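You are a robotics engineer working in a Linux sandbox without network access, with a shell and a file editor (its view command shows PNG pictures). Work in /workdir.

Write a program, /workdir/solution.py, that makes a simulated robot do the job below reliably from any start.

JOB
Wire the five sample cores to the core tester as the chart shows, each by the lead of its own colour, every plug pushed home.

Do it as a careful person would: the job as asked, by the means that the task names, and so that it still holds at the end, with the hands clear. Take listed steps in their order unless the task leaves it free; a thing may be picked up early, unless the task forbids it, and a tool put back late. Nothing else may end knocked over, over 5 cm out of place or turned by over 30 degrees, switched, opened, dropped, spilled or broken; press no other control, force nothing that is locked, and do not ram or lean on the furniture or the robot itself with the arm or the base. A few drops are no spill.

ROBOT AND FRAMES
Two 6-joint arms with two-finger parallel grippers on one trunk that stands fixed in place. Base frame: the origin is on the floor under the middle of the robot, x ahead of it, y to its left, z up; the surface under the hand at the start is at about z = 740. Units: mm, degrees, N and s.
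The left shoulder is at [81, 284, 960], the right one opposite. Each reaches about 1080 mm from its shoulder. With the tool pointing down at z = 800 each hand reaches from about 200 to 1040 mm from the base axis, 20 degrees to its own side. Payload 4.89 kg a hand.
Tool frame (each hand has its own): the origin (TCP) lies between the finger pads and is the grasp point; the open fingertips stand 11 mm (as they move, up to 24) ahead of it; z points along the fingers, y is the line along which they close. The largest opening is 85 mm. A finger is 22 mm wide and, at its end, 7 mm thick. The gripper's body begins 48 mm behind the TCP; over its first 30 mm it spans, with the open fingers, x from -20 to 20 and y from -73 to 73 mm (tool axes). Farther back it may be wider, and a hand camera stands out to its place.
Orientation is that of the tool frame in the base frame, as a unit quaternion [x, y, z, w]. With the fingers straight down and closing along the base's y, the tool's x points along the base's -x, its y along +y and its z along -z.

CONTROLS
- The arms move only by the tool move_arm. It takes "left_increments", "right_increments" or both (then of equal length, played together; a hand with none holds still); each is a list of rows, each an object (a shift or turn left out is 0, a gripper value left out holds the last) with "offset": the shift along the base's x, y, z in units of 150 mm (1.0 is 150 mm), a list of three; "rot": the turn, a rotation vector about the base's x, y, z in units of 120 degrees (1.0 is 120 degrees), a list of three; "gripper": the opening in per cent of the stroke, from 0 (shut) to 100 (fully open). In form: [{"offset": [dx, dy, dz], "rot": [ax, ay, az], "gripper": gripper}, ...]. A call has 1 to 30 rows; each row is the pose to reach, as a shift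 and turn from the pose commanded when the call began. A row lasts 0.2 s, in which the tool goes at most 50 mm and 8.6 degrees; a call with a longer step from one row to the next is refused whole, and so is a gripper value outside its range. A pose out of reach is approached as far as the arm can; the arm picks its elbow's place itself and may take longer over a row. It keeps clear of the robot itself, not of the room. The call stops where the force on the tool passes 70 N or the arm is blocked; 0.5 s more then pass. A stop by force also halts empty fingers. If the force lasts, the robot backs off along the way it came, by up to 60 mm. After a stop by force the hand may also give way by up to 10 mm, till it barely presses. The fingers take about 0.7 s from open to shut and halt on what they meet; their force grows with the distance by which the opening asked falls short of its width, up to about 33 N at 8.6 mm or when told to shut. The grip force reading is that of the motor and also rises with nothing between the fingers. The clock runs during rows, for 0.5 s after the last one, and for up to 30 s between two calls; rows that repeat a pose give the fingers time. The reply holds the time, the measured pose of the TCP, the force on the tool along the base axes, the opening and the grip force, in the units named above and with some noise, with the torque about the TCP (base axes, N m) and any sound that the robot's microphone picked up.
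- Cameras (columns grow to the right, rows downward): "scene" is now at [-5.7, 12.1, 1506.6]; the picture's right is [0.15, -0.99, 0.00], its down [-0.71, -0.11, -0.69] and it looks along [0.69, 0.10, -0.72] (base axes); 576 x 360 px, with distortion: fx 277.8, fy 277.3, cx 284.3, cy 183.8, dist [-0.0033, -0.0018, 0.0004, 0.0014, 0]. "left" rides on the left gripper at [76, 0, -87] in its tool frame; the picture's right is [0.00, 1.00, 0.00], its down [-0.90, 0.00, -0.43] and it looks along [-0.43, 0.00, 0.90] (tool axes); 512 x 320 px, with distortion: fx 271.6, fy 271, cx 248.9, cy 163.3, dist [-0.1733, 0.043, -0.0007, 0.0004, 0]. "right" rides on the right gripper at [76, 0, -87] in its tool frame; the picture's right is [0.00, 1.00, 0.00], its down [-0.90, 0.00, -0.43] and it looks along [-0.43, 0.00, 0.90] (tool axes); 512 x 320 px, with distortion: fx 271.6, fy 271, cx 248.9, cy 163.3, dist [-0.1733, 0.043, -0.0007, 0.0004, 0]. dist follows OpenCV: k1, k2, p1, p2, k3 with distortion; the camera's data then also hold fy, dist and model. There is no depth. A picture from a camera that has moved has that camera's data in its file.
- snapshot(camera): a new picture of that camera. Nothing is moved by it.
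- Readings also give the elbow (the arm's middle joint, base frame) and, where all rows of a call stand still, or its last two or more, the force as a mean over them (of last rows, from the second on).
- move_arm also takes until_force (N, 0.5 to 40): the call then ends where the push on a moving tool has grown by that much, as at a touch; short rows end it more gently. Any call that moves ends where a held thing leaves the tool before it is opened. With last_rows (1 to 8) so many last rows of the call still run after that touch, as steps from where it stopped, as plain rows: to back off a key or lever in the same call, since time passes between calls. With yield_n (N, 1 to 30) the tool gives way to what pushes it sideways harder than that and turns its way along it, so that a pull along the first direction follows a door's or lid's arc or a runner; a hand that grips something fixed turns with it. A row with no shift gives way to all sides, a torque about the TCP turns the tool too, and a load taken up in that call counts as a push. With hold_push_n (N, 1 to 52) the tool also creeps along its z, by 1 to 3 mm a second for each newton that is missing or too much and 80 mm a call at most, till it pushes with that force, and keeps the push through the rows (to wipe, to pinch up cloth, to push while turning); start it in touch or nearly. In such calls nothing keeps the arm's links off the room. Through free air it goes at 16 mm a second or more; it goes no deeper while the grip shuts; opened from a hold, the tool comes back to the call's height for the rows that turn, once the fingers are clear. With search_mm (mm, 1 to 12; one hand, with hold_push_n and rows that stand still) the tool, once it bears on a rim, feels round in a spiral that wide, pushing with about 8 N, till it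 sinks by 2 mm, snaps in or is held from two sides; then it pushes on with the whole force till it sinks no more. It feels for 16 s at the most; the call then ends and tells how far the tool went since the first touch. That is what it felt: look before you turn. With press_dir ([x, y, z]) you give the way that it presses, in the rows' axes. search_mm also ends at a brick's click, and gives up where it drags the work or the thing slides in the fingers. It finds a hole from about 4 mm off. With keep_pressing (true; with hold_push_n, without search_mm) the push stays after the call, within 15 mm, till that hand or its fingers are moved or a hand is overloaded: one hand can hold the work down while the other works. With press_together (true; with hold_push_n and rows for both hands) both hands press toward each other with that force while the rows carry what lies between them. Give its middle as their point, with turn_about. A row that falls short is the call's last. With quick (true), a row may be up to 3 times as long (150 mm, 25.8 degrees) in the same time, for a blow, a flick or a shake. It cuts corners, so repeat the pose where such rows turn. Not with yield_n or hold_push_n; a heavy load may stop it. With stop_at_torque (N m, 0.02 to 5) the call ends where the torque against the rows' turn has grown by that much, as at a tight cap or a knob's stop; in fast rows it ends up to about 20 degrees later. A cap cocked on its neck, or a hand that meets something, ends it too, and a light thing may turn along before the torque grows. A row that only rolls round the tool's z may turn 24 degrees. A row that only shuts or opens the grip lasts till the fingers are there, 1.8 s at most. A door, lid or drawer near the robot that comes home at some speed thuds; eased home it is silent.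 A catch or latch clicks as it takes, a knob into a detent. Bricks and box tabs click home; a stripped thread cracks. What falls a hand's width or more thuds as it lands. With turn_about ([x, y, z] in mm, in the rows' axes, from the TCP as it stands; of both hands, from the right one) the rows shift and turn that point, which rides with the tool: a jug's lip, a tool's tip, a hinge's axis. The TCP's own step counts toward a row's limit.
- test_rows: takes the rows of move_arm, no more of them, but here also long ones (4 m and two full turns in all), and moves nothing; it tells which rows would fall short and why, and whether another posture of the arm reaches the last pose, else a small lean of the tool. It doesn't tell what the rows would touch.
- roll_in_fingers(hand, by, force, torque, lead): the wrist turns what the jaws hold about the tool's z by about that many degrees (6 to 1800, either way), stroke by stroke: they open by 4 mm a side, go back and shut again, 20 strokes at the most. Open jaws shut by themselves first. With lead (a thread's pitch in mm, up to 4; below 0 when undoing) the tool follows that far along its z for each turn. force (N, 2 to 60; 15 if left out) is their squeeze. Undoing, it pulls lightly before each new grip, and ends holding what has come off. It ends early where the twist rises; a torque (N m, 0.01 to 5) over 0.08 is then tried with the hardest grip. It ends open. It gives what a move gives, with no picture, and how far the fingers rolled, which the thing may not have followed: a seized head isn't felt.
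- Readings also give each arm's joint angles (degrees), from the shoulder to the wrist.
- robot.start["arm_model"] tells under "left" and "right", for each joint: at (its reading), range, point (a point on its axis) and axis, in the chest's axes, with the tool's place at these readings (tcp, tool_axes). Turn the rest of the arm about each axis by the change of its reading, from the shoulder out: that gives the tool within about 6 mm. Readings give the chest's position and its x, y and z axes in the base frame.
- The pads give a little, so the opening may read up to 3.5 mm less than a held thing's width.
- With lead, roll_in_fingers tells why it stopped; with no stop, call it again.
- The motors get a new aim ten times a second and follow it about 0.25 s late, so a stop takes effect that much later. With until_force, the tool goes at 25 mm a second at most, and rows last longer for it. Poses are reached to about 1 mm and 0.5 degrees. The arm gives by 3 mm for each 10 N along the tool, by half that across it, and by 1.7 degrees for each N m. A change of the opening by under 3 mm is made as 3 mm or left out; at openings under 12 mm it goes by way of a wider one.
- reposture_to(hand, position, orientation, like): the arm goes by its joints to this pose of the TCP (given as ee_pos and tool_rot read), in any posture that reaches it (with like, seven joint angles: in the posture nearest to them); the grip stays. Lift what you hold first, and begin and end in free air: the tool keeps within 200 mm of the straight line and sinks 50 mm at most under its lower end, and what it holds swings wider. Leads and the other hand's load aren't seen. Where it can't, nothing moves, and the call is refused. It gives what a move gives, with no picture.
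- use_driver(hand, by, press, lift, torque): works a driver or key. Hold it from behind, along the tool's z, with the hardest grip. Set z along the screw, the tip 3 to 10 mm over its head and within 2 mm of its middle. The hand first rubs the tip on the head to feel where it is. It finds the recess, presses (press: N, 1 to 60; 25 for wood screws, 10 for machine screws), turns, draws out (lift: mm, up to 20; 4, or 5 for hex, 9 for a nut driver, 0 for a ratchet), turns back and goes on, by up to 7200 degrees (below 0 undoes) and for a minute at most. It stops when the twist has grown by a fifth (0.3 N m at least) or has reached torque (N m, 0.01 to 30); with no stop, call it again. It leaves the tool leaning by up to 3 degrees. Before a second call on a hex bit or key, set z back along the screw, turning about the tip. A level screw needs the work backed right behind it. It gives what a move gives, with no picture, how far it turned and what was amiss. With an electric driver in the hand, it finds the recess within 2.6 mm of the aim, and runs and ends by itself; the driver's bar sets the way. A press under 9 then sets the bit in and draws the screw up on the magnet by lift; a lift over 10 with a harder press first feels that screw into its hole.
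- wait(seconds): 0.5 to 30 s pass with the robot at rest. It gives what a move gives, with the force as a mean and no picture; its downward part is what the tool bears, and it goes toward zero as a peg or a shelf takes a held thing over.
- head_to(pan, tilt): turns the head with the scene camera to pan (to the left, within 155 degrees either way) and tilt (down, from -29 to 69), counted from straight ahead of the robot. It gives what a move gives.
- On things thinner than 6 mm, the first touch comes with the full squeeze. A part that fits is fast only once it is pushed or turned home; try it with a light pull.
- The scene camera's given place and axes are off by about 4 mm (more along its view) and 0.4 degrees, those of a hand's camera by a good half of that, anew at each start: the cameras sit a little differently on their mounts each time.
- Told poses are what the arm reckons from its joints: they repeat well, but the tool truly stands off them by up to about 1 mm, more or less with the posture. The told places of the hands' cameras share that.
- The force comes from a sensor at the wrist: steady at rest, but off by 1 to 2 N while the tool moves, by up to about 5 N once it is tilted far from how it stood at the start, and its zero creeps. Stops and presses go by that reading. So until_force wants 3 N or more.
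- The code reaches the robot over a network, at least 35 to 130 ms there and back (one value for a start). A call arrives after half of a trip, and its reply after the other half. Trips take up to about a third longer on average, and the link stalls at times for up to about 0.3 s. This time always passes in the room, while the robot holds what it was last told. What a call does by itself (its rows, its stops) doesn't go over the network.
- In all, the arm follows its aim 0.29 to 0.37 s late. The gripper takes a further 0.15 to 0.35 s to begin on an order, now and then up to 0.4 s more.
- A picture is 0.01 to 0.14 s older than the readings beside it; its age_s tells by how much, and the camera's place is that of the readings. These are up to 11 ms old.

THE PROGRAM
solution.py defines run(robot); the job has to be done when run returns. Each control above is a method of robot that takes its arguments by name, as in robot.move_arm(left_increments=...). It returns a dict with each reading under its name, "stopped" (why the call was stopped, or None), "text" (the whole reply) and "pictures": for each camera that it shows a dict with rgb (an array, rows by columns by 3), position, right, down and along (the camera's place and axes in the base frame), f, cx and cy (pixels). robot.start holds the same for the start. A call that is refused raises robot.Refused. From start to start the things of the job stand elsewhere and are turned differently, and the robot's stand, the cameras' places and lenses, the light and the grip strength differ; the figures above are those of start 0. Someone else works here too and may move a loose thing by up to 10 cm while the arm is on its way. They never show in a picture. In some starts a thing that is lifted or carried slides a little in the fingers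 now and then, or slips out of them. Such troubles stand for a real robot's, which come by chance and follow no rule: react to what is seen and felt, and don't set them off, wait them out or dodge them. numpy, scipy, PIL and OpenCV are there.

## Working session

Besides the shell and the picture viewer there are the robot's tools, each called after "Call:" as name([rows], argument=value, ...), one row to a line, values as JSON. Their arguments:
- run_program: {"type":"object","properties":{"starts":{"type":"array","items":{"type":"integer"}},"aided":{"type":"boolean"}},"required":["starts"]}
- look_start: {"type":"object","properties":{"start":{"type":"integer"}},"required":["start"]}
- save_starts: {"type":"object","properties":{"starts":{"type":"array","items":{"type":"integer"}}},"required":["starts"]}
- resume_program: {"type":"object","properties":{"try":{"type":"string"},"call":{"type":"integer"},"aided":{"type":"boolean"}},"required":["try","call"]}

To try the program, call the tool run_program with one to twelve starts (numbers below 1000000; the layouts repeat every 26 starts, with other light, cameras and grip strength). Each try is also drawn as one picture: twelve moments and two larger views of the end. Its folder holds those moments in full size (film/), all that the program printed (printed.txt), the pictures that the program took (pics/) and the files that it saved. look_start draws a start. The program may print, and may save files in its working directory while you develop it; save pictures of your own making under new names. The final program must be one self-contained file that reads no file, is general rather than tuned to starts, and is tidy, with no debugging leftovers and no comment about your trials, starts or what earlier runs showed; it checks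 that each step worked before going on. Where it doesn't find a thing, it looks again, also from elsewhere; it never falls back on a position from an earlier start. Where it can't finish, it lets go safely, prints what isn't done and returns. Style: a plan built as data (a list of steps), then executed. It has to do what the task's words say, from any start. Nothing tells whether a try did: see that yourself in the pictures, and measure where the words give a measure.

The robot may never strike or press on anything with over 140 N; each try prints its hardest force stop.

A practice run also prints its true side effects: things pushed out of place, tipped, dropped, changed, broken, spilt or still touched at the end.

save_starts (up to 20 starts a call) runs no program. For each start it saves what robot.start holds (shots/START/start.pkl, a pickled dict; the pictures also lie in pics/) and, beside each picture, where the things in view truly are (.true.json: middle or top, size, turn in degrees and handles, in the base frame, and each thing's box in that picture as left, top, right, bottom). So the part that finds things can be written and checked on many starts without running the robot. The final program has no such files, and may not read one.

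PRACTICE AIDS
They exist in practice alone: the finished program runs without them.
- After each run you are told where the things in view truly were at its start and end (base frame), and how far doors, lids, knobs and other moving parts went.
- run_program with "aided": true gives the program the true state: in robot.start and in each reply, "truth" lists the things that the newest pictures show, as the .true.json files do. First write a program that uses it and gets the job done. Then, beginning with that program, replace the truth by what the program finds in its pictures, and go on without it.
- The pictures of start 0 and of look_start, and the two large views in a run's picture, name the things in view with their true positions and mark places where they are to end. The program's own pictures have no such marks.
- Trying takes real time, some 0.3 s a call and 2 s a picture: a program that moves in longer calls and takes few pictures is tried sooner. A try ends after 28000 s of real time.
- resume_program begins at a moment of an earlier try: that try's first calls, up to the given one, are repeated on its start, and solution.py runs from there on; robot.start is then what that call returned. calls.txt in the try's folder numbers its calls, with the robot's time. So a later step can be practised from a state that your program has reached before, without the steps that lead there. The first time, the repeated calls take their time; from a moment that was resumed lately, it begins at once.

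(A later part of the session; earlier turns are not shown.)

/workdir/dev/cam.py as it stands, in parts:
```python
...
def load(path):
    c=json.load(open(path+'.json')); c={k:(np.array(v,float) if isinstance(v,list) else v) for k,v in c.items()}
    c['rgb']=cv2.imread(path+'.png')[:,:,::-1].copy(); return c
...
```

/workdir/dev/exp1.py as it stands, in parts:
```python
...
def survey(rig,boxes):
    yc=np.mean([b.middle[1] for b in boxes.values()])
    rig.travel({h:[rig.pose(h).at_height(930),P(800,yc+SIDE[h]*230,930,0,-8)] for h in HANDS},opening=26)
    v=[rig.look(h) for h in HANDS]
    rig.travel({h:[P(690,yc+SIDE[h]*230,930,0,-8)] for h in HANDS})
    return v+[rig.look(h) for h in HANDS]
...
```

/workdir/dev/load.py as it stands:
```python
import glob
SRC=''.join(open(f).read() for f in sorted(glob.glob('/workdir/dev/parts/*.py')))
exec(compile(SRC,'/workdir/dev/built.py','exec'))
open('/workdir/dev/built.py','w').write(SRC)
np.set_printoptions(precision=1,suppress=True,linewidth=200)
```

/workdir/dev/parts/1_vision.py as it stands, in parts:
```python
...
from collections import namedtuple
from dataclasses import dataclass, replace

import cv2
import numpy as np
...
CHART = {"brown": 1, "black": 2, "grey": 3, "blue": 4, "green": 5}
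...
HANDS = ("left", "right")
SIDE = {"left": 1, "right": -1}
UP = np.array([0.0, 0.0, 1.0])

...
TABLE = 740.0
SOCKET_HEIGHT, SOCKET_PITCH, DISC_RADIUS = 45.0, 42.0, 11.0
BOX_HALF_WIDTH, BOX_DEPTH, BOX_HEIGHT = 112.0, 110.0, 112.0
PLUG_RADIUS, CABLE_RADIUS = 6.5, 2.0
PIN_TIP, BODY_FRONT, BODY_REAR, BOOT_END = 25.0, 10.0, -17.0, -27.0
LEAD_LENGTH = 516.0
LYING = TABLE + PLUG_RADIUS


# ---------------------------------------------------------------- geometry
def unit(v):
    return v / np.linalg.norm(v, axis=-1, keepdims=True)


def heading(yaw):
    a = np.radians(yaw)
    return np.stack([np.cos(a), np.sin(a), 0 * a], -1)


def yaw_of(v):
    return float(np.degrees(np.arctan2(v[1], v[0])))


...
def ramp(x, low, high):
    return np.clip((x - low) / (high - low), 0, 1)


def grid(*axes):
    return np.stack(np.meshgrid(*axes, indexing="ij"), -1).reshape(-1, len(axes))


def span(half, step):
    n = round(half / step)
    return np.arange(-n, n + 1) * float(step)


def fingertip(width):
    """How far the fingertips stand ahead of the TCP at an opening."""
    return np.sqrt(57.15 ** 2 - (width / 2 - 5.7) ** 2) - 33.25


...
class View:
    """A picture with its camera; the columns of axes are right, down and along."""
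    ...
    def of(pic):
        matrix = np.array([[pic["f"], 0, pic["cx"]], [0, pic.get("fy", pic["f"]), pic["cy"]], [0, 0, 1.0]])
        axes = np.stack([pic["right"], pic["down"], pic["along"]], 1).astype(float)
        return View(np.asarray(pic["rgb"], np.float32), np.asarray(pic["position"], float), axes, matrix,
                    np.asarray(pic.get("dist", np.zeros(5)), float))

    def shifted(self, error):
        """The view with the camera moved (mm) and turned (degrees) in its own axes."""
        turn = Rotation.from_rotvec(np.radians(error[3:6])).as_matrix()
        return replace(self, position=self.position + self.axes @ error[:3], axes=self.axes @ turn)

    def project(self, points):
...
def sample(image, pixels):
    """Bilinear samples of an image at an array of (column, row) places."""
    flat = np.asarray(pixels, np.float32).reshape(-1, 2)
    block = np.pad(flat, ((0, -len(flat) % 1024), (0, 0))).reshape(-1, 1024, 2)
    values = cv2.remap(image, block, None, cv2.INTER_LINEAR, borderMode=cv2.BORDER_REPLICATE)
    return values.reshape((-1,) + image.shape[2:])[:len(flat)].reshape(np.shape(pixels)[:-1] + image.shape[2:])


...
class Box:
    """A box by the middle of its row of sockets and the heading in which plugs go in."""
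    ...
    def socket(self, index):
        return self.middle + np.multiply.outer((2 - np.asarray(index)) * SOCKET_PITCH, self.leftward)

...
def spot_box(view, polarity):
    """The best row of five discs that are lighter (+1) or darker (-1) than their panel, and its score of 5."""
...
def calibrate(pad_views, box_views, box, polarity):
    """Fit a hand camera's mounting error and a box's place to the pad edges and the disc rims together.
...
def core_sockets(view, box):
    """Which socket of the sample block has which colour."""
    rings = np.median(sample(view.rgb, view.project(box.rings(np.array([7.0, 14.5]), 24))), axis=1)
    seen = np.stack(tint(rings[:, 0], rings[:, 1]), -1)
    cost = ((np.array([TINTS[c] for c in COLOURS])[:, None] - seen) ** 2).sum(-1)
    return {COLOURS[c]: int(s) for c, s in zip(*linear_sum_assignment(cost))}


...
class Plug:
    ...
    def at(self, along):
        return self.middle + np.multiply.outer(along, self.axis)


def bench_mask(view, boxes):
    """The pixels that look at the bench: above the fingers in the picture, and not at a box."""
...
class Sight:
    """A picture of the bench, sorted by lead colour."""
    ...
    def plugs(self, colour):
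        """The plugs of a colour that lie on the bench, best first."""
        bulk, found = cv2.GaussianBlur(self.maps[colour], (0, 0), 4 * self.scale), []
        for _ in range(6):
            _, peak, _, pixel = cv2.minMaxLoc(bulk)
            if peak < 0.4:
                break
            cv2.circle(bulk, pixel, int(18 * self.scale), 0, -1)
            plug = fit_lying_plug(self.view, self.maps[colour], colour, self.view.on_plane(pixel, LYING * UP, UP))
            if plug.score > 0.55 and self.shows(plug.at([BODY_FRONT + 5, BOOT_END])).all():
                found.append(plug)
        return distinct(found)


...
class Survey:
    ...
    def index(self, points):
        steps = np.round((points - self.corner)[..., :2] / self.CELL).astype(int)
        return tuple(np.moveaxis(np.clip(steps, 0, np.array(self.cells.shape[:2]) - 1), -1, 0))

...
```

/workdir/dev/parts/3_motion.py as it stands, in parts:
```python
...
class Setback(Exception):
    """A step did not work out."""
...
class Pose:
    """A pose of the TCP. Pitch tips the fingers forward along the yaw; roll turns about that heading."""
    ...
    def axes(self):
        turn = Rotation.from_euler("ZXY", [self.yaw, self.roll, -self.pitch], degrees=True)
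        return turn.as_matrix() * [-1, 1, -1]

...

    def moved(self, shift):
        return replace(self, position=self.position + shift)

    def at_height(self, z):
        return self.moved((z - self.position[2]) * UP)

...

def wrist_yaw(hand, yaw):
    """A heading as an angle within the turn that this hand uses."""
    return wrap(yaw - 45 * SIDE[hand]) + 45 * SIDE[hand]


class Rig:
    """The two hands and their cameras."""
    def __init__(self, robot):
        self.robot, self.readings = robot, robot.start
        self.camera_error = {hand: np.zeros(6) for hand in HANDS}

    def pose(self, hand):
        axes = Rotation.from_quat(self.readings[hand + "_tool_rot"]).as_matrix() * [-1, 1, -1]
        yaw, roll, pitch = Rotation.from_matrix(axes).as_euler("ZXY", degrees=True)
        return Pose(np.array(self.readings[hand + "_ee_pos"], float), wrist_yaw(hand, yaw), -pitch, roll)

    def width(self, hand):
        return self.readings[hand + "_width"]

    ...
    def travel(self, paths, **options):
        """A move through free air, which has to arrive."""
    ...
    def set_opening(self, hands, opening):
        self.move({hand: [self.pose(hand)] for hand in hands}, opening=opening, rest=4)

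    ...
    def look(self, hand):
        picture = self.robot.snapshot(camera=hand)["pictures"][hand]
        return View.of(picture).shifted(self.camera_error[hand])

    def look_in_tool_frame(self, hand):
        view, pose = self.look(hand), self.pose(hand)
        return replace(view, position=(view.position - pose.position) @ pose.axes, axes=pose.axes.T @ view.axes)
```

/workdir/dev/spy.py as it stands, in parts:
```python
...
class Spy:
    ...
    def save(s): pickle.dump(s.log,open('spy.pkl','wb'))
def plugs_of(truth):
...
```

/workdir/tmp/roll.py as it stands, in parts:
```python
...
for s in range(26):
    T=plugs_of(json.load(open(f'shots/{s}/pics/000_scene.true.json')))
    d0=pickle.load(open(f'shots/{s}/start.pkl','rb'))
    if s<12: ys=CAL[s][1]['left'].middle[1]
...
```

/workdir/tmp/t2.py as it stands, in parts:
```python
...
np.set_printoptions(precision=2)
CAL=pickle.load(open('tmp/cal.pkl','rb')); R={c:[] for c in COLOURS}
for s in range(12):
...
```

```bash
cd /workdir; python - <<'E'
p='/workdir/dev/parts/1_vision.py'; s=open(p).read()
s=s.replace('''        bulk, found = cv2.GaussianBlur(self.maps[colour], (0, 0), 4 * self.scale), []
        for _ in range(6):
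            _, peak, _, pixel = cv2.minMaxLoc(bulk)
            if peak < 0.4:''','''        fine, coarse = (cv2.GaussianBlur(self.maps[colour], (0, 0), size * self.scale) for size in (4, 12))
        bulk, found = fine - coarse, []
        for _ in range(8):
            _, peak, _, pixel = cv2.minMaxLoc(bulk)
            if peak < 0.28:''')
open(p,'w').write(s)
p='/workdir/dev/parts/3_motion.py'; s=open(p).read()
s=s.replace('''        self.camera_error = {hand: np.zeros(6) for hand in HANDS}
''','''        self.camera_error = {hand: np.zeros(6) for hand in HANDS}
        self.white = {hand: np.ones(3, np.float32) for hand in HANDS}
        self.height_error = {hand: 0.0 for hand in HANDS}
        self.mount = {hand: self.pose(hand).local(robot.start["pictures"][hand]["position"]) for hand in HANDS}
''')
s=s.replace('''        return Pose(np.array(self.readings[hand + "_ee_pos"], float), wrist_yaw(hand, yaw), -pitch, roll)''','''        position = self.readings[hand + "_ee_pos"] - self.height_error[hand] * UP
        return Pose(position, wrist_yaw(hand, yaw), -pitch, roll)''')
s=s.replace('''    def moved(self, shift):''','''    def local(self, points):
        return (points - self.position) @ self.axes

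    def placed(self, points):
        return self.position + points @ self.axes.T

    def moved(self, shift):''')
s=s.replace('''        picture = self.robot.snapshot(camera=hand)["pictures"][hand]
        return View.of(picture).shifted(self.camera_error[hand])
''','''        view = View.of(self.robot.snapshot(camera=hand)["pictures"][hand])
        view = replace(view, rgb=view.rgb / self.white[hand], position=self.pose(hand).placed(self.mount[hand]))
        return view.shifted(self.camera_error[hand])
''')
s=s.replace("position=(view.position - pose.position) @ pose.axes,","position=pose.local(view.position),")
s=s.replace('''def wrist_yaw(''','''def pose_at(x, y, z, yaw=0.0, pitch=0.0):
    return Pose(np.array([x, y, z], float), yaw, pitch)


def wrist_yaw(''')
open(p,'w').write(s)
E
cat > dev/parts/5_job.py <<'E'


# ---------------------------------------------------------------- the steps

class Job:
    """What is known about the bench, and the steps that can be taken. The left hand serves the sample."""

    def __init__(self, robot):
        self.rig = Rig(robot)
        self.boxes, self.sockets = {}, {}
        self.seated = set()

    @property
    def front(self):
        return np.mean([box.middle for box in self.boxes.values()], axis=0)

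    def spot_boxes(self):
        found = {}
        for x, y in ((740, 40), (740, 200), (740, -120), (640, 40), (820, 40)):
            self.rig.travel({hand: [pose_at(x, y + 150 * SIDE[hand], 890, pitch=25)] for hand in HANDS}, opening=OPEN)
            for hand in set(HANDS) - set(found):
                box, score = spot_box(self.rig.look(hand), POLARITY[hand])
                if score > 3.3:
                    found[hand] = box
            if len(found) == 2:
                return found
        raise Setback("the sample and the tester were not both found")

    def measure_boxes(self):
        """Find the sockets, and with them how the hands' cameras sit."""
        rig = self.rig
        pads, views = {hand: [] for hand in HANDS}, {hand: [] for hand in HANDS}
        rig.travel({hand: [pose_at(660, 40 + 250 * SIDE[hand], 900, pitch=-28)] for hand in HANDS}, opening=OPEN)
        for opening in (OPEN, 26):
            rig.set_opening(HANDS, opening)
            for hand in HANDS:
                pads[hand].append((rig.look_in_tool_frame(hand), rig.width(hand)))
        rough = self.spot_boxes()
        for back, left, z, pitch in ((135, 0, 890, 25), (45, 35, 860, 20), (45, -35, 860, 20), (60, 0, 835, 35)):
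            rig.travel({hand: [Pose(box.middle - back * box.inward + left * box.leftward, box.yaw, pitch).at_height(z)]
                        for hand, box in rough.items()})
            for hand in HANDS:
                views[hand].append(rig.look(hand))
        rig.travel({hand: [rig.pose(hand).at_height(CRUISE)] for hand in HANDS})
        fits = {hand: calibrate(pads[hand], views[hand], rough[hand], POLARITY[hand]) for hand in HANDS}
        if min(agreement for _, _, agreement in fits.values()) < 0.7:
            raise Setback("the sockets could not be measured")
        for hand, (error, box, _) in fits.items():
            rig.camera_error[hand], rig.height_error[hand] = error, box.middle[2] - TABLE - SOCKET_HEIGHT
            self.boxes[hand] = Box(box.middle - rig.height_error[hand] * UP, box.yaw)
            view = views[hand][0].shifted(error)
            ground = np.median(view.rgb[bench_mask(view, [box])], axis=0)
            rig.white[hand] = ground / ground.mean()
        cores = core_sockets(views["left"][0].shifted(fits["left"][0]), fits["left"][1])
        for colour, channel in CHART.items():
            self.sockets[colour] = {"left": self.boxes["left"].socket(cores[colour]),
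                                    "right": self.boxes["right"].socket(channel - 1)}

    def look_over_bench(self, spots=((-22, 230), (-177, 230))):
        rig, sights = self.rig, []
        for ahead, aside in spots:
            rig.travel({hand: [rig.pose(hand).at_height(950),
                               Pose(self.front + [ahead, aside * SIDE[hand], 0], pitch=-8).at_height(950)]
                        for hand in HANDS}, opening=GRIP_OPENING)
            sights += [Sight(rig.look(hand), self.boxes.values()) for hand in HANDS]
        return sights
E
python - <<'E'
p='/workdir/dev/parts/1_vision.py'; s=open(p).read()
s=s.replace('''UP = np.array''','''POLARITY = {"left": -1, "right": 1}  # the sample's discs are darker than their panel, the tester's lighter
UP = np.array''').replace("LYING = TABLE + PLUG_RADIUS\n","LYING = TABLE + PLUG_RADIUS\nCRUISE, OPEN, GRIP_OPENING = 900.0, 85.0, 22.0\n")
open(p,'w').write(s)
E
cat > solution.py <<'E'
import sys,pickle; sys.path.insert(0,'/workdir/dev')
import load as L
from spy import Spy
def run(robot):
    spy=Spy(robot); job=L.Job(spy)
    try:
        job.measure_boxes(); S=job.look_over_bench()
        print(job.boxes['left'].middle,job.boxes['right'].middle,job.rig.height_error['left'].round(1),job.rig.height_error['right'].round(1))
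        pickle.dump(dict(boxes=job.boxes,sockets=job.sockets,views=[s.view for s in S],plugs=spy.plugs(),white=job.rig.white,err=job.rig.camera_error),open('survey.pkl','wb'))
    finally: spy.save()
E
python tmp/t.py | cut -c1-170
```

```text
0 {'brown': [0.96], 'black': [1.0, 0.96], 'grey': [0.96, 0.96], 'blue': [0.99, 0.99], 'green': [1.0, 0.97]} [('black', 'blue', 1.0)] 1.4
1 {'brown': [0.96, 0.92], 'black': [0.96, 0.79], 'grey': [0.93, 0.9], 'blue': [0.93, 0.92], 'green': [0.96, 0.86]} [('green', 'blue', 1.0)] 1.4
2 {'brown': [0.97, 0.95], 'black': [0.98, 0.97], 'grey': [0.96, 0.95], 'blue': [0.96], 'green': [0.97, 0.95]} [] 1.4
3 {'brown': [0.9, 0.88], 'black': [0.99, 0.98], 'grey': [0.94], 'blue': [0.98, 0.97], 'green': [0.98, 0.98]} [] 1.2
4 {'brown': [0.98, 0.91], 'black': [1.0, 0.83], 'grey': [0.96, 0.95], 'blue': [0.97, 0.95], 'green': [0.97, 0.96]} [('black', 'brown', 1.0), ('black', 'blue', 1.0), ('gre
5 {'brown': [0.99, 0.95], 'black': [0.98, 0.89], 'grey': [0.93, 0.89], 'blue': [1.0, 0.98], 'green': [0.96]} [('brown', 'blue', 1.0), ('grey', 'blue', 1.0)] 1.5
6 {'brown': [0.88, 0.71], 'black': [1.0, 0.99], 'grey': [0.94, 0.9], 'blue': [0.99, 0.98], 'green': [0.99, 0.98]} [('black', 'blue', 1.0)] 1.4
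7 {'brown': [0.93], 'black': [0.94, 0.62], 'grey': [0.94, 0.86], 'blue': [0.97, 0.97], 'green': [0.98, 0.97]} [('green', 'blue', 1.0)] 1.4
8 {'brown': [0.96, 0.89], 'black': [0.99, 0.93], 'grey': [0.87, 0.85], 'blue': [0.99, 0.98], 'green': [0.99, 0.99]} [('brown', 'green', 1.0)] 2.0
9 {'brown': [0.82], 'black': [0.99, 0.94], 'grey': [0.91, 0.87], 'blue': [0.98, 0.97], 'green': [0.99, 0.98]} [('black', 'blue', 0.8)] 1.6
10 {'brown': [0.96, 0.96], 'black': [0.96, 0.69], 'grey': [0.94, 0.89], 'blue': [0.99, 0.98], 'green': [0.97, 0.97]} [('brown', 'blue', 1.0), ('grey', 'green', 1.0)] 1.5
11 {'brown': [0.95, 0.95], 'black': [0.96, 0.8], 'grey': [0.95, 0.91], 'blue': [0.94], 'green': [0.99, 0.97]} [] 1.3
```

Call:
run_program(starts=[12,13], aided=true)

```text
start 12: the program ran to its end; ended at 24 s after 29 calls; force stops 0; side effects: none; picture: runs/010_start12/film.png
truly, at the start (base frame, mm): grey test lead middle [777.0, 253.0, 743.0]; test plug middle [767.0, 508.0, 746.0], turned -173.0 degrees; test plug middle [837.0, 12.0, 746.0], turned 28.0 degrees; green test lead middle [691.0, 158.0, 743.0]; test plug middle [675.0, 415.0, 746.0], turned 4.0 degrees; test plug middle [704.0, -100.0, 746.0], turned -177.0 degrees; brown test lead middle [751.0, 47.0, 744.0]; test plug middle [714.0, 301.0, 746.0], turned 12.0 degrees; test plug middle [774.0, -209.0, 746.0], turned -176.0 degrees; blue test lead middle [742.0, 129.0, 744.0]; test plug middle [720.0, 386.0, 746.0], turned 5.0 degrees; test plug middle [753.0, -129.0, 747.0], turned -154.0 degrees; black test lead middle [770.0, 12.0, 743.0]; test plug middle [830.0, 263.0, 746.0], turned 160.0 degrees; test plug middle [732.0, -243.0, 746.0], turned -6.0 degrees
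truly, at the end (base frame, mm): grey test lead middle [777.0, 253.0, 743.0]; test plug middle [767.0, 508.0, 746.0], turned -173.0 degrees; test plug middle [837.0, 12.0, 746.0], turned 28.0 degrees; green test lead middle [691.0, 158.0, 743.0]; test plug middle [675.0, 415.0, 746.0], turned 4.0 degrees; test plug middle [704.0, -100.0, 746.0], turned -177.0 degrees; brown test lead middle [751.0, 47.0, 744.0]; test plug middle [714.0, 301.0, 746.0], turned 12.0 degrees; test plug middle [774.0, -209.0, 746.0], turned -176.0 degrees; blue test lead middle [742.0, 129.0, 744.0]; test plug middle [720.0, 386.0, 746.0], turned 5.0 degrees; test plug middle [753.0, -129.0, 747.0], turned -154.0 degrees; black test lead middle [770.0, 12.0, 743.0]; test plug middle [830.0, 263.0, 746.0], turned 160.0 degrees; test plug middle [732.0, -243.0, 746.0], turned -6.0 degrees
[874.6 294.4 785. ] [874.6  24.9 785. ] -1.6 -0.4

start 13: the program ran to its end; ended at 24 s after 29 calls; force stops 0; side effects: none; picture: runs/010_start13/film.png
truly, at the start (base frame, mm): grey test lead middle [683.0, -59.0, 742.0]; test plug middle [657.0, 198.0, 746.0], turned 54.0 degrees; test plug middle [710.0, -315.0, 746.0], turned 9.0 degrees; green test lead middle [655.0, 36.0, 743.0]; test plug middle [619.0, 291.0, 746.0], turned 9.0 degrees; test plug middle [689.0, -220.0, 746.0], turned -172.0 degrees; brown test lead middle [713.0, 74.0, 743.0]; test plug middle [680.0, 330.0, 746.0], turned 8.0 degrees; test plug middle [745.0, -182.0, 746.0], turned -173.0 degrees; blue test lead middle [839.0, 117.0, 742.0]; test plug middle [834.0, 374.0, 746.0], turned 124.0 degrees; test plug middle [844.0, -141.0, 746.0], turned 4.0 degrees; black test lead middle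 [781.0, 10.0, 743.0]; test plug middle [757.0, 267.0, 746.0], turned 6.0 degrees; test plug middle [803.0, -247.0, 746.0], turned -175.0 degrees
truly, at the end (base frame, mm): grey test lead middle [683.0, -59.0, 742.0]; test plug middle [657.0, 198.0, 746.0], turned 54.0 degrees; test plug middle [710.0, -315.0, 746.0], turned 9.0 degrees; green test lead middle [655.0, 36.0, 743.0]; test plug middle [619.0, 291.0, 746.0], turned 9.0 degrees; test plug middle [689.0, -220.0, 746.0], turned -172.0 degrees; brown test lead middle [713.0, 74.0, 743.0]; test plug middle [680.0, 330.0, 746.0], turned 8.0 degrees; test plug middle [745.0, -182.0, 746.0], turned -173.0 degrees; blue test lead middle [839.0, 117.0, 742.0]; test plug middle [834.0, 374.0, 746.0], turned 124.0 degrees; test plug middle [844.0, -141.0, 746.0], turned 4.0 degrees; black test lead middle [781.0, 10.0, 743.0]; test plug middle [757.0, 267.0, 746.0], turned 6.0 degrees; test plug middle [803.0, -247.0, 746.0], turned -175.0 degrees
[874.5 195.  785. ] [874.8 -75.1 785. ] -1.1 -1.0
```

```bash
cd /workdir; cat > dev/parts/4_plan.py <<'E'


# ---------------------------------------------------------------- where a plug can be taken

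GRIP_PITCH, HOVER = 6.0, 60.0
PAD_HALF_WIDTH, PAD_THICKNESS, PAD_REAR = 11.0, 7.5, -19.0
FIRM_ROLL, MAX_ROLL = 10, 24


def gripper_outline():
    """Points on the corners of the gripper and its camera, in the tool frame."""
    half = GRIP_OPENING / 2
    sections = [(11, half + 7.5, 23.6), (11, half + 7.5, 10), (12, half + 13, 8), (14, half + 15, -14),
                (14, half + 30, -16), (14, half + 33, -24), (20, 56, -48), (20, 66, -70), (20, 66, -80),
                (38, 40, -104), (38, 40, -160)]
    edge = np.vstack([np.linspace(a, b, 4) for a, b in zip(sections, sections[1:])])
    return np.vstack([edge * signs for signs in grid([-1, 1], [-1, 1], [1])]
                     + [grid([65, 100], [-15, 15], [-86, -118]), grid([-58], [-20, 20], [-85, -123])])


GRIPPER = gripper_outline()


@dataclass(frozen=True)
class Grip:
    """A plug in a hand: its middle in the tool frame, and the pitch of the tool at which it lies level."""
    colour: str
    middle: np.ndarray
    pitch: float = GRIP_PITCH

    def pose(self, middle, yaw, roll=0.0, dip=0.0):
        turned = Pose(np.zeros(3), yaw, self.pitch - dip, roll)
        return turned.moved(middle - turned.placed(self.middle))


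def grasp_pose(hand, plug, roll):
    """The pose in which the shut fingers hold a lying plug as low as the bench lets them."""
    lean = np.radians(abs(roll))
    cover = (PLUG_RADIUS - 0.7 - (PLUG_RADIUS + PAD_THICKNESS) * np.sin(lean)) / np.cos(lean)
    corner = np.array([PAD_HALF_WIDTH, 0, fingertip(2 * PLUG_RADIUS)])
    grip = Grip(plug.colour, corner + pose_at(0, 0, 0, pitch=GRIP_PITCH).local(np.array([-PAD_REAR, 0, cover])))
    return grip.pose(plug.middle, wrist_yaw(hand, yaw_of(plug.axis)), roll)


def drawn_back(pose, distance):
    return pose.moved(-distance * pose.axes[:, 2])


def finger_room(plug, outline):
    """The gap between the fingers at a lying plug and an outline: rows of x, y and radius."""
    along, across = ((outline[:, :2] - plug.middle[:2]) @ np.array([plug.axis, np.cross(UP, plug.axis)])[:, :2].T).T
    gaps = np.maximum(np.abs(along - PAD_REAR - PAD_HALF_WIDTH) - PAD_HALF_WIDTH,
                      np.abs(across) - GRIP_OPENING / 2 - PAD_THICKNESS)
    return (gaps - outline[:, 2]).min(initial=100)


class Loop:
    """How a lead will lie once it is wired: half an ellipse from socket to socket."""

    def __init__(self, sockets):
        ends = [sockets[hand] + [BOOT_END - HOME, 0, 0] for hand in HANDS]
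        self.centre, half_span = np.mean(ends, axis=0)[:2], abs(ends[0][1] - ends[1][1]) / 2
        depth = np.sqrt(max(2 * ((LEAD_LENGTH + 2 * BOOT_END) / np.pi) ** 2 - half_span ** 2, 900))
        self.radii, self.apex = np.array([depth, half_span]), self.centre[0] - depth
        arc = self.centre + heading(np.linspace(90, 270, 90))[:, :2] * self.radii
        plugs = np.vstack([np.linspace(end, sockets[hand], 6)[:, :2] for hand, end in zip(HANDS, ends)])
        self.outline = np.vstack([np.c_[arc, np.full(len(arc), CABLE_RADIUS)], np.c_[plugs, np.full(12, PLUG_RADIUS)]])

    def encloses(self, plug):
        return np.linalg.norm(np.minimum(plug.middle[:2] - self.centre, [0, np.inf]) / self.radii) < 1

    def hinders(self, plug, margin=10):
        return self.encloses(plug) or finger_room(plug, self.outline) < margin


class Bench:
    """The two boxes, what is wired so far, and the places where a grasp has failed."""

    def __init__(self, boxes, cores):
        self.boxes = boxes
        self.front = np.mean([box.middle for box in boxes.values()], axis=0)
        self.sockets = {colour: {"left": boxes["left"].socket(cores[colour]), "right": boxes["right"].socket(channel - 1)}
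                        for colour, channel in CHART.items()}
        self.loops = {colour: Loop(sockets) for colour, sockets in self.sockets.items()}
        self.seated = {colour: set() for colour in COLOURS}
        self.failed = []

    @property
    def wired(self):
        return [colour for colour in COLOURS if len(self.seated[colour]) == 2]

    def clearance(self, pose):
        """The gap between the gripper and the boxes with their plugs."""
        points, gaps = pose.placed(GRIPPER), []
        for hand, box in self.boxes.items():
            blocks = [(box.middle, [-3, -BOX_HALF_WIDTH, -np.inf], [BOX_DEPTH, BOX_HALF_WIDTH, BOX_HEIGHT - SOCKET_HEIGHT])]
            blocks += [(self.sockets[colour][hand], [-45, -14, -np.inf], [0, 14, PLUG_RADIUS])
                       for colour in COLOURS if hand in self.seated[colour]]
            for origin, low, high in blocks:
                local = (points - origin) @ np.array([box.inward, box.leftward, UP]).T
                gaps.append(np.maximum(low - local, local - high).max(1).min())
        return min(gaps)

    def roll_for(self, plug):
        """The least lean about a plug's axis with which the gripper passes the boxes, or None."""
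        for roll in sorted(span(MAX_ROLL, 2), key=abs):
            pose = grasp_pose("left", plug, roll)
            if min(self.clearance(pose), self.clearance(drawn_back(pose, HOVER))) > 1:
                return roll
        return None

    def failures_at(self, plug):
        return sum(np.linalg.norm(plug.middle - other.middle) < 20 for other in self.failed if other.colour == plug.colour)

    def hand_for(self, plug):
        return "left" if plug.middle[1] - self.front[1] + 300 * plug.axis[1] > 0 else "right"


# ---------------------------------------------------------------- which lead comes next

class Planner:
    """Chooses the order of the leads, and how to move those whose plugs cannot be taken where they lie."""

    def __init__(self, bench, survey):
        self.bench, self.survey = bench, survey
        self.loose = [colour for colour in COLOURS if colour not in bench.wired]
        self.outlines = {colour: self.outline(colour) for colour in self.loose}
        costs = {(a, b): self.cost_before(a, b) for a, b in permutations(self.loose, 2)}
        self.order = min(permutations(self.loose), key=lambda order: sum(costs[pair] for pair in combinations(order, 2)))

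    def outline(self, colour):
        parts = [(plug.at(np.linspace(BOOT_END + 6, BODY_FRONT, 8)), PLUG_RADIUS) for plug in self.survey.plugs[colour]]
        parts.append((self.survey.cables.get(colour, np.empty((0, 3))), CABLE_RADIUS))
        return np.vstack([np.c_[points[:, :2], np.full(len(points), radius)] for points, radius in parts])

    def cost_before(self, first, later):
        """What speaks against wiring one lead before another."""
        plugs, loops = self.survey.plugs, self.bench.loops
        reach = max([plug.middle[0] for plug in plugs[later]], default=0)
        return (6 * self.survey.lies_on(later, first)
                + 2 * any(finger_room(plug, self.outlines[later]) < 1 for plug in plugs[first])
                + 2.5 * any(loops[first].hinders(plug) for plug in plugs[later])
                + 1.0 * ramp(reach - loops[first].apex, 0, 150) + 2 * ramp(reach - self.bench.front[0], -110, -60)
                + 1.5 * ramp(loops[first].apex - loops[later].apex, 0, 120)
                + 20 * bool(self.bench.seated[later]))

    def surroundings(self, colour):
        """The loops that will be there when it is a lead's turn, and the loose leads that will."""
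        turn = self.order.index(colour)
        return ([self.bench.loops[other] for other in self.bench.wired + list(self.order[:turn])],
                [self.outlines[other] for other in self.order[turn + 1:]])

    def is_ready(self, colour):
        plugs, (loops, outlines) = self.survey.plugs[colour], self.surroundings(colour)
        if len(plugs) + len(self.bench.seated[colour]) < 2:
            return False
        if len(plugs) == 2 and abs(plugs[0].middle[1] - plugs[1].middle[1]) < 330:
            return False
        rolls = [self.bench.roll_for(plug) for plug in plugs]
        return (all(roll is not None and abs(roll) <= FIRM_ROLL for roll in rolls)
                and not any(self.bench.failures_at(plug) for plug in plugs)
                and not any(loop.hinders(plug) for loop in loops for plug in plugs)
                and not any(finger_room(plug, outline) < 1 for outline in outlines for plug in plugs))

    def handle_cost(self, plug):
        """How hard it is to take a plug now, if only to drag it."""
        roll = self.bench.roll_for(plug)
        return (np.inf if roll is None else 1.5 * ramp(abs(roll), FIRM_ROLL, MAX_ROLL)
                + 3 * any(finger_room(plug, self.outlines[other]) < 1 for other in self.loose if other != plug.colour)
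                + 4 * any(self.bench.loops[other].hinders(plug, 5) for other in self.bench.wired)
                + 4 * self.bench.failures_at(plug))

    def place_cost(self, plug):
        """How bad a place is for a plug to lie in until its turn."""
        loops, _ = self.surroundings(plug.colour)
        ahead, aside, _ = plug.middle - self.bench.front
        return (5 * ramp(-self.bench.clearance(grasp_pose("left", plug, 0)), -8, 25)
                + sum(2.5 * ramp(-finger_room(plug, self.outlines[other]), -12, 0)
                      for other in self.loose if other != plug.colour)
                + sum(3 * max(loop.encloses(plug), ramp(-finger_room(plug, loop.outline), -30, -10)) for loop in loops)
                + 3 * self.bench.failures_at(plug) + 5 * ramp(-ahead, 260, 300) + 5 * ramp(abs(aside), 470, 560))

    def best_place(self, handle, other):
        """The cost of the best place to drag a plug to, and that place. The other plug follows unless it is seated."""
        anchored = bool(self.bench.seated[handle.colour])
        apart = min(np.linalg.norm(handle.middle - other.middle), LEAD_LENGTH)
        places = (self.bench.front + grid(np.arange(-280, -30, 12), span(520, 13), [0])) * [1, 1, 0] + LYING * UP
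        options = []
        for middle in places:
            way = (middle - other.middle) * [1, 1, 0]
            length, travel = np.linalg.norm(way), np.linalg.norm(middle - handle.middle)
            pull = max(0, length - max(apart, LEAD_LENGTH - 15))
            if not (300 < length < LEAD_LENGTH - 50 if anchored else length > LEAD_LENGTH - 25 and pull < 220):
                continue
            place = Plug(handle.colour, middle, unit(way))
            cost = self.place_cost(place) + travel / 150
            if not anchored:
                follower = Plug(other.colour, other.middle + pull * place.axis, unit(other.axis - pull / 40 * place.axis))
                cost += self.place_cost(follower) + 5 * ramp(-abs(way[1]) / length, -0.9, -0.7)
            options.append((cost, place))
        return min(options, key=lambda option: option[0], default=(np.inf, None))

    def partner(self, plug):
        """The other plug of a lead: seated, seen, or else guessed from where the cable heads."""
        for hand in self.bench.seated[plug.colour]:
            return Plug(plug.colour, self.bench.sockets[plug.colour][hand], self.bench.boxes[hand].inward)
        others = [other for other in self.survey.plugs[plug.colour] if other is not plug]
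        return others[0] if others else Plug(plug.colour, plug.at(-LEAD_LENGTH), -plug.axis)

    def best_drag(self, colour):
        """The plug by which to drag a lead and where to put it, or None."""
        options = []
        for plug in self.survey.plugs[colour]:
            cost, place = self.best_place(plug, self.partner(plug))
            options.append((cost + self.handle_cost(plug), plug, place))
        cost, plug, place = min(options, key=lambda option: option[0], default=(np.inf, None, None))
        return (plug, place) if np.isfinite(cost) else None
E
python - <<'E'
p='/workdir/dev/parts/1_vision.py'; s=open(p).read()
s=s.replace("from dataclasses import dataclass, replace\n","from dataclasses import dataclass, replace\nfrom itertools import combinations, permutations\n").replace("LEAD_LENGTH = 516.0\n","LEAD_LENGTH = 516.0  # between the middles of its plugs\nHOME = 11.3  # from a socket to the middle of a plug that is pushed home\n")
open(p,'w').write(s)
E
cat > tmp/plan26.py <<'E'
import sys,pickle,time,json; sys.path.insert(0,'dev')
from load import *; from spy import plugs_of
CAL=pickle.load(open('tmp/cal.pkl','rb'))
def ys_of(s):
    if s<12: return CAL[s][1]['left'].middle[1]
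    v=View.of(pickle.load(open(f'shots/{s}/start.pkl','rb'))['pictures']['scene']); best=None
    for y in (94.5,144.5,194.5,244.5,294.5):
        q=sample(v.rgb,v.project(grid([900,930],[y-269-100,y-269+100,y-269-125,y-269+125],[852]))); o=(q[:,0]-q[:,2])/(q.sum(1)+1)
        sc=o[[0,1,4,5]].sum()-o[[2,3,6,7]].sum()
        if best is None or sc>best[0]: best=(sc,y)
    return best[1]
STACK=['blue','brown','green','black','grey']
class Fake:
    def __init__(s,plugs):
        s.plugs=plugs; s.stack=list(STACK); s.update()
    def update(s):
        s.cables={}
        for c,(a,b) in s.plugs.items():
            t=np.linspace(0,1,200)[:,None]; A,B=a.at(BOOT_END),b.at(BOOT_END); s.cables[c]=(1-t)**3*A+3*t*(1-t)**2*(A-120*a.axis)+3*t*t*(1-t)*(B-120*b.axis)+t**3*B
    def lies_on(s,u,l): return float(cdist(s.cables[u],s.cables[l]).min()<3 and s.stack.index(u)>s.stack.index(l))
for s in range(26):
    T=plugs_of(json.load(open(f'shots/{s}/pics/000_scene.true.json'))); ys=ys_of(s)
    bench=Bench({'left':Box(np.array([874.5,ys,785]),0),'right':Box(np.array([874.5,ys-269,785]),0)},{c:i for i,c in enumerate(STACK)})
    P={c:[Plug(c,t[1]*[1,1,0]+LYING*UP,heading(t[2]),1) for t in T if t[0]==c] for c in COLOURS}
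    if any(len(v)!=2 for v in P.values()): print(s,'incomplete'); continue
    sv=Fake(P); out=[]; t0=time.time()
    for it in range(6):
        pl=Planner(bench,sv); bad=[c for c in pl.order if not pl.is_ready(c)]
        if not bad: break
        c=bad[0]; d=pl.best_drag(c)
        if d is None: out.append(c+' STUCK'); break
        plug,place=d; o=pl.partner(plug); L=np.linalg.norm(place.middle-o.middle); pull=max(0,L-516)
        out.append(f"{c}-{bench.hand_for(plug)[0]} r{bench.roll_for(plug):.0f} {(place.middle-plug.middle)[:2].round().astype(int)}")
        P[c]=[place,Plug(c,o.middle+pull*place.axis,unit(o.axis-pull/40*place.axis))]; sv.update()
    viol=[(a,b) for a,b in combinations(pl.order,2) if sv.lies_on(b,a)]
    print(s,' '.join(c[:4] for c in pl.order),out,'VIOL' if viol else '',viol or '','%.1f'%(time.time()-t0))
E
python tmp/plan26.py
```

```text
0 blac brow blue grey gree []   0.0
1 blac gree brow blue grey ['black-l r-20 [-102   65]', 'blue-r r0 [-126   24]']   1.0
2 blac blue brow grey gree ['blue-r r24 [-58   8]', 'blue-r r0 [0 0]', 'blue-r r0 [0 0]', 'blue-r r0 [0 0]', 'blue-r r0 [0 0]', 'blue-r r0 [0 0]']   3.2
3 grey blac blue brow gree ['grey-r r0 [-52 -51]', 'grey-r r0 [0 0]', 'grey-r r0 [0 0]', 'grey-r r0 [0 0]', 'grey-r r0 [0 0]', 'grey-r r0 [0 0]']   2.1
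4 blue blac brow grey gree ['black-l r-14 [-114    1]', 'blue-l r0 [-108  106]'] VIOL [('blue', 'brown')] 0.8
5 gree grey blac brow blue ['black-l r-18 [-134  103]', 'green-l r0 [-158   94]', 'black-r r0 [ -96 -182]', 'grey-l r0 [-126   -2]']   1.9
6 blac grey brow blue gree ['brown-l r-18 [-154   61]', 'grey-l r0 [  8 107]']   0.9
7 blac brow grey gree blue ['black-r r0 [-150 -131]', 'brown-l r0 [-4 26]', 'green-r r0 [ 24 -12]']   1.5
8 blac grey brow blue gree ['black-l r-12 [-26  -6]', 'green-r r0 [-48  -2]']   1.1
9 blac brow blue gree grey ['black-r r0 [-62 -85]', 'blue-r r20 [-64 -46]', 'black-r r0 [0 0]', 'black-r r0 [0 0]', 'black-r r0 [0 0]', 'black-r r0 [0 0]']   2.7
10 blac brow grey gree blue ['black-r r22 [-160 -184]']   0.5
11 blac blue brow grey gree ['black-r r0 [-140 -113]', 'blue-r r16 [-44 -16]']   1.0
12 grey blac brow gree blue ['grey-r r16 [-38 -60]', 'black-l r-14 [-188    1]', 'brown-r r0 [12 -8]', 'brown-r r0 [0 0]', 'brown-r r0 [0 0]', 'brown-r r0 [0 0]']   2.8
13 blac grey brow gree blue ['blue-r r22 [-226   45]']   0.5
14 blac gree brow grey blue ['black-l r-20 [-134   -6]', 'brown-l r0 [-100    2]']   0.9
15 blac grey brow blue gree ['brown-l r-18 [-86  35]', 'grey-r r0 [0 6]', 'grey-r r0 [0 0]', 'grey-r r0 [0 0]', 'grey-r r0 [0 0]', 'grey-r r0 [0 0]']   2.9
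16 blac gree grey brow blue ['black-l r-18 [-150   47]', 'grey-l r0 [-28  13]']   1.0
17 blac blue grey brow gree ['black-r r0 [-150  -61]']   0.4
18 brow blac blue grey gree ['black-l r-12 [-202   24]', 'brown-l r-22 [-68  12]']   0.9
19 blac gree brow grey blue ['green-r r18 [-86 -47]', 'black-r r4 [-130  -11]', 'black-r r0 [0 0]', 'black-r r0 [0 0]', 'black-r r0 [0 0]', 'black-r r0 [0 0]']   2.9
20 blac brow blue grey gree ['black-l r-10 [-20  20]']   0.4
21 blac brow grey blue gree []   0.0
22 blac grey brow gree blue ['blue-r r20 [-184    4]', 'green-r r0 [-62 -16]']   1.0
23 blac blue brow grey gree ['blue-l r-24 [-118  -13]']   0.5
24 blac blue brow grey gree ['black-l r-18 [-180  -42]']   0.5
25 blac blue brow grey gree ['black-r r0 [-98 -96]', 'blue-r r22 [-58 -18]', 'black-r r0 [0 0]', 'black-r r0 [0 0]', 'black-r r0 [0 0]', 'black-r r0 [0 0]']   2.3
```

```bash
cd /workdir; python - <<'E'
p='/workdir/dev/parts/4_plan.py'; s=open(p).read()
s=s.replace('''    def failures_at(self, plug):''','''    def slid_out(self, plug, roll):
        """The nearest place, the way that the hand leans, at which a plug can be gripped firmly, or None."""
        for distance in range(0, 60, 4):
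            place = replace(plug, middle=plug.middle + distance * np.sign(roll) * np.cross(plug.axis, UP))
            if self.clearance(grasp_pose("left", place, np.clip(roll, -FIRM_ROLL, FIRM_ROLL))) > 1:
                return place
        return None

    def can_take(self, plug):
        roll = self.roll_for(plug)
        return roll is not None and self.slid_out(plug, roll) is not None and not self.failures_at(plug)

    def failures_at(self, plug):''')
s=s.replace('''        rolls = [self.bench.roll_for(plug) for plug in plugs]
        return (all(roll is not None and abs(roll) <= FIRM_ROLL for roll in rolls)
                and not any(self.bench.failures_at(plug) for plug in plugs)
''','''        return (all(self.bench.can_take(plug) for plug in plugs)
''')
s=s.replace("FIRM_ROLL, MAX_ROLL = 10, 24","FIRM_ROLL, MAX_ROLL = 8, 24")
a=s.index("    def place_cost"); b=s.index("    def best_place")
s=s[:a]+'''    def place_cost(self, plug):
        """How bad a place is for a plug to lie in until its turn."""
        loops, _ = self.surroundings(plug.colour)
        turn, (ahead, aside, _) = self.order.index(plug.colour), plug.middle - self.bench.front
        gap = self.bench.clearance(grasp_pose("left", plug, 0))
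        return (ramp(-gap, -8, 5) + 6 * ramp(-gap, 18, 36)
                + sum((2 if i < turn else 6) * ramp(-finger_room(plug, self.outlines[other]), -9, -1)
                      for i, other in enumerate(self.order) if i != turn)
                + sum(6 * max(loop.encloses(plug), ramp(-finger_room(plug, loop.outline), -25, -10)) for loop in loops)
                + 6 * self.bench.failures_at(plug) + 8 * ramp(-ahead, 260, 300) + 8 * ramp(abs(aside), 470, 560))

'''+s[b:]
s=s.replace("if not (300 < length","if travel < 15 or not (300 < length").replace("travel / 150","travel / 100")
open(p,'w').write(s)
E
python tmp/plan26.py
```

```text
0 blac brow blue grey gree []   0.0
1 blac gree blue brow grey ['blue-r r0 [-54 -54]']   0.6
2 blac blue brow grey gree []   0.0
3 grey blac blue brow gree ['grey-r r0 [-52 -51]']   0.4
4 blac blue brow grey gree []   0.0
5 gree grey blac brow blue ['green-l r0 [ 34 107]', 'green-l r0 [-60   0]', 'black-r r8 [-152 -125]', 'green-l r0 [-24   0]', 'green-l r0 [-12 -13]', 'green-l r0 [-12  13]']   2.4
6 brow blac grey blue gree ['black-l r0 [ 0 60]', 'grey-l r0 [-4 68]']   1.0
7 blac brow grey gree blue ['black-r r0 [-150 -131]', 'brown-l r0 [-16  13]', 'green-r r0 [24  1]']   1.6
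8 blac grey brow blue gree ['green-r r0 [-48  -2]']   0.6
9 blac brow blue grey gree ['black-r r0 [-50 -72]', 'grey-l r0 [-14  40]']   1.0
10 blac brow grey gree blue []   0.0
11 blac blue brow grey gree ['black-r r0 [-128 -126]']   0.5
12 grey blac gree brow blue ['brown-l r0 [-72 -11]']   0.6
13 blac blue grey brow gree []   0.0
14 blac brow gree grey blue ['brown-l r0 [20 28]']   0.5
15 blac brow blue grey gree ['grey-l r0 [-26  13]']   0.6
16 blac gree grey brow blue ['grey-l r0 [-28   0]']   0.5
17 blac blue grey brow gree ['black-r r0 [-150  -48]']   0.4
18 brow blac blue grey gree ['black-l r-12 [-178   37]']   0.5
19 gree blac brow grey blue ['black-r r4 [-46 -24]']   0.6
20 blac brow blue grey gree ['black-l r-10 [-20  20]']   0.5
21 blac brow grey blue gree []   0.0
22 blue blac grey brow gree ['green-r r0 [-50  -3]']   0.6
23 blue blac brow grey gree []   0.0
24 blac blue brow grey gree []   0.0
25 blac blue brow grey gree ['black-r r0 [-98 -83]']   0.5
```

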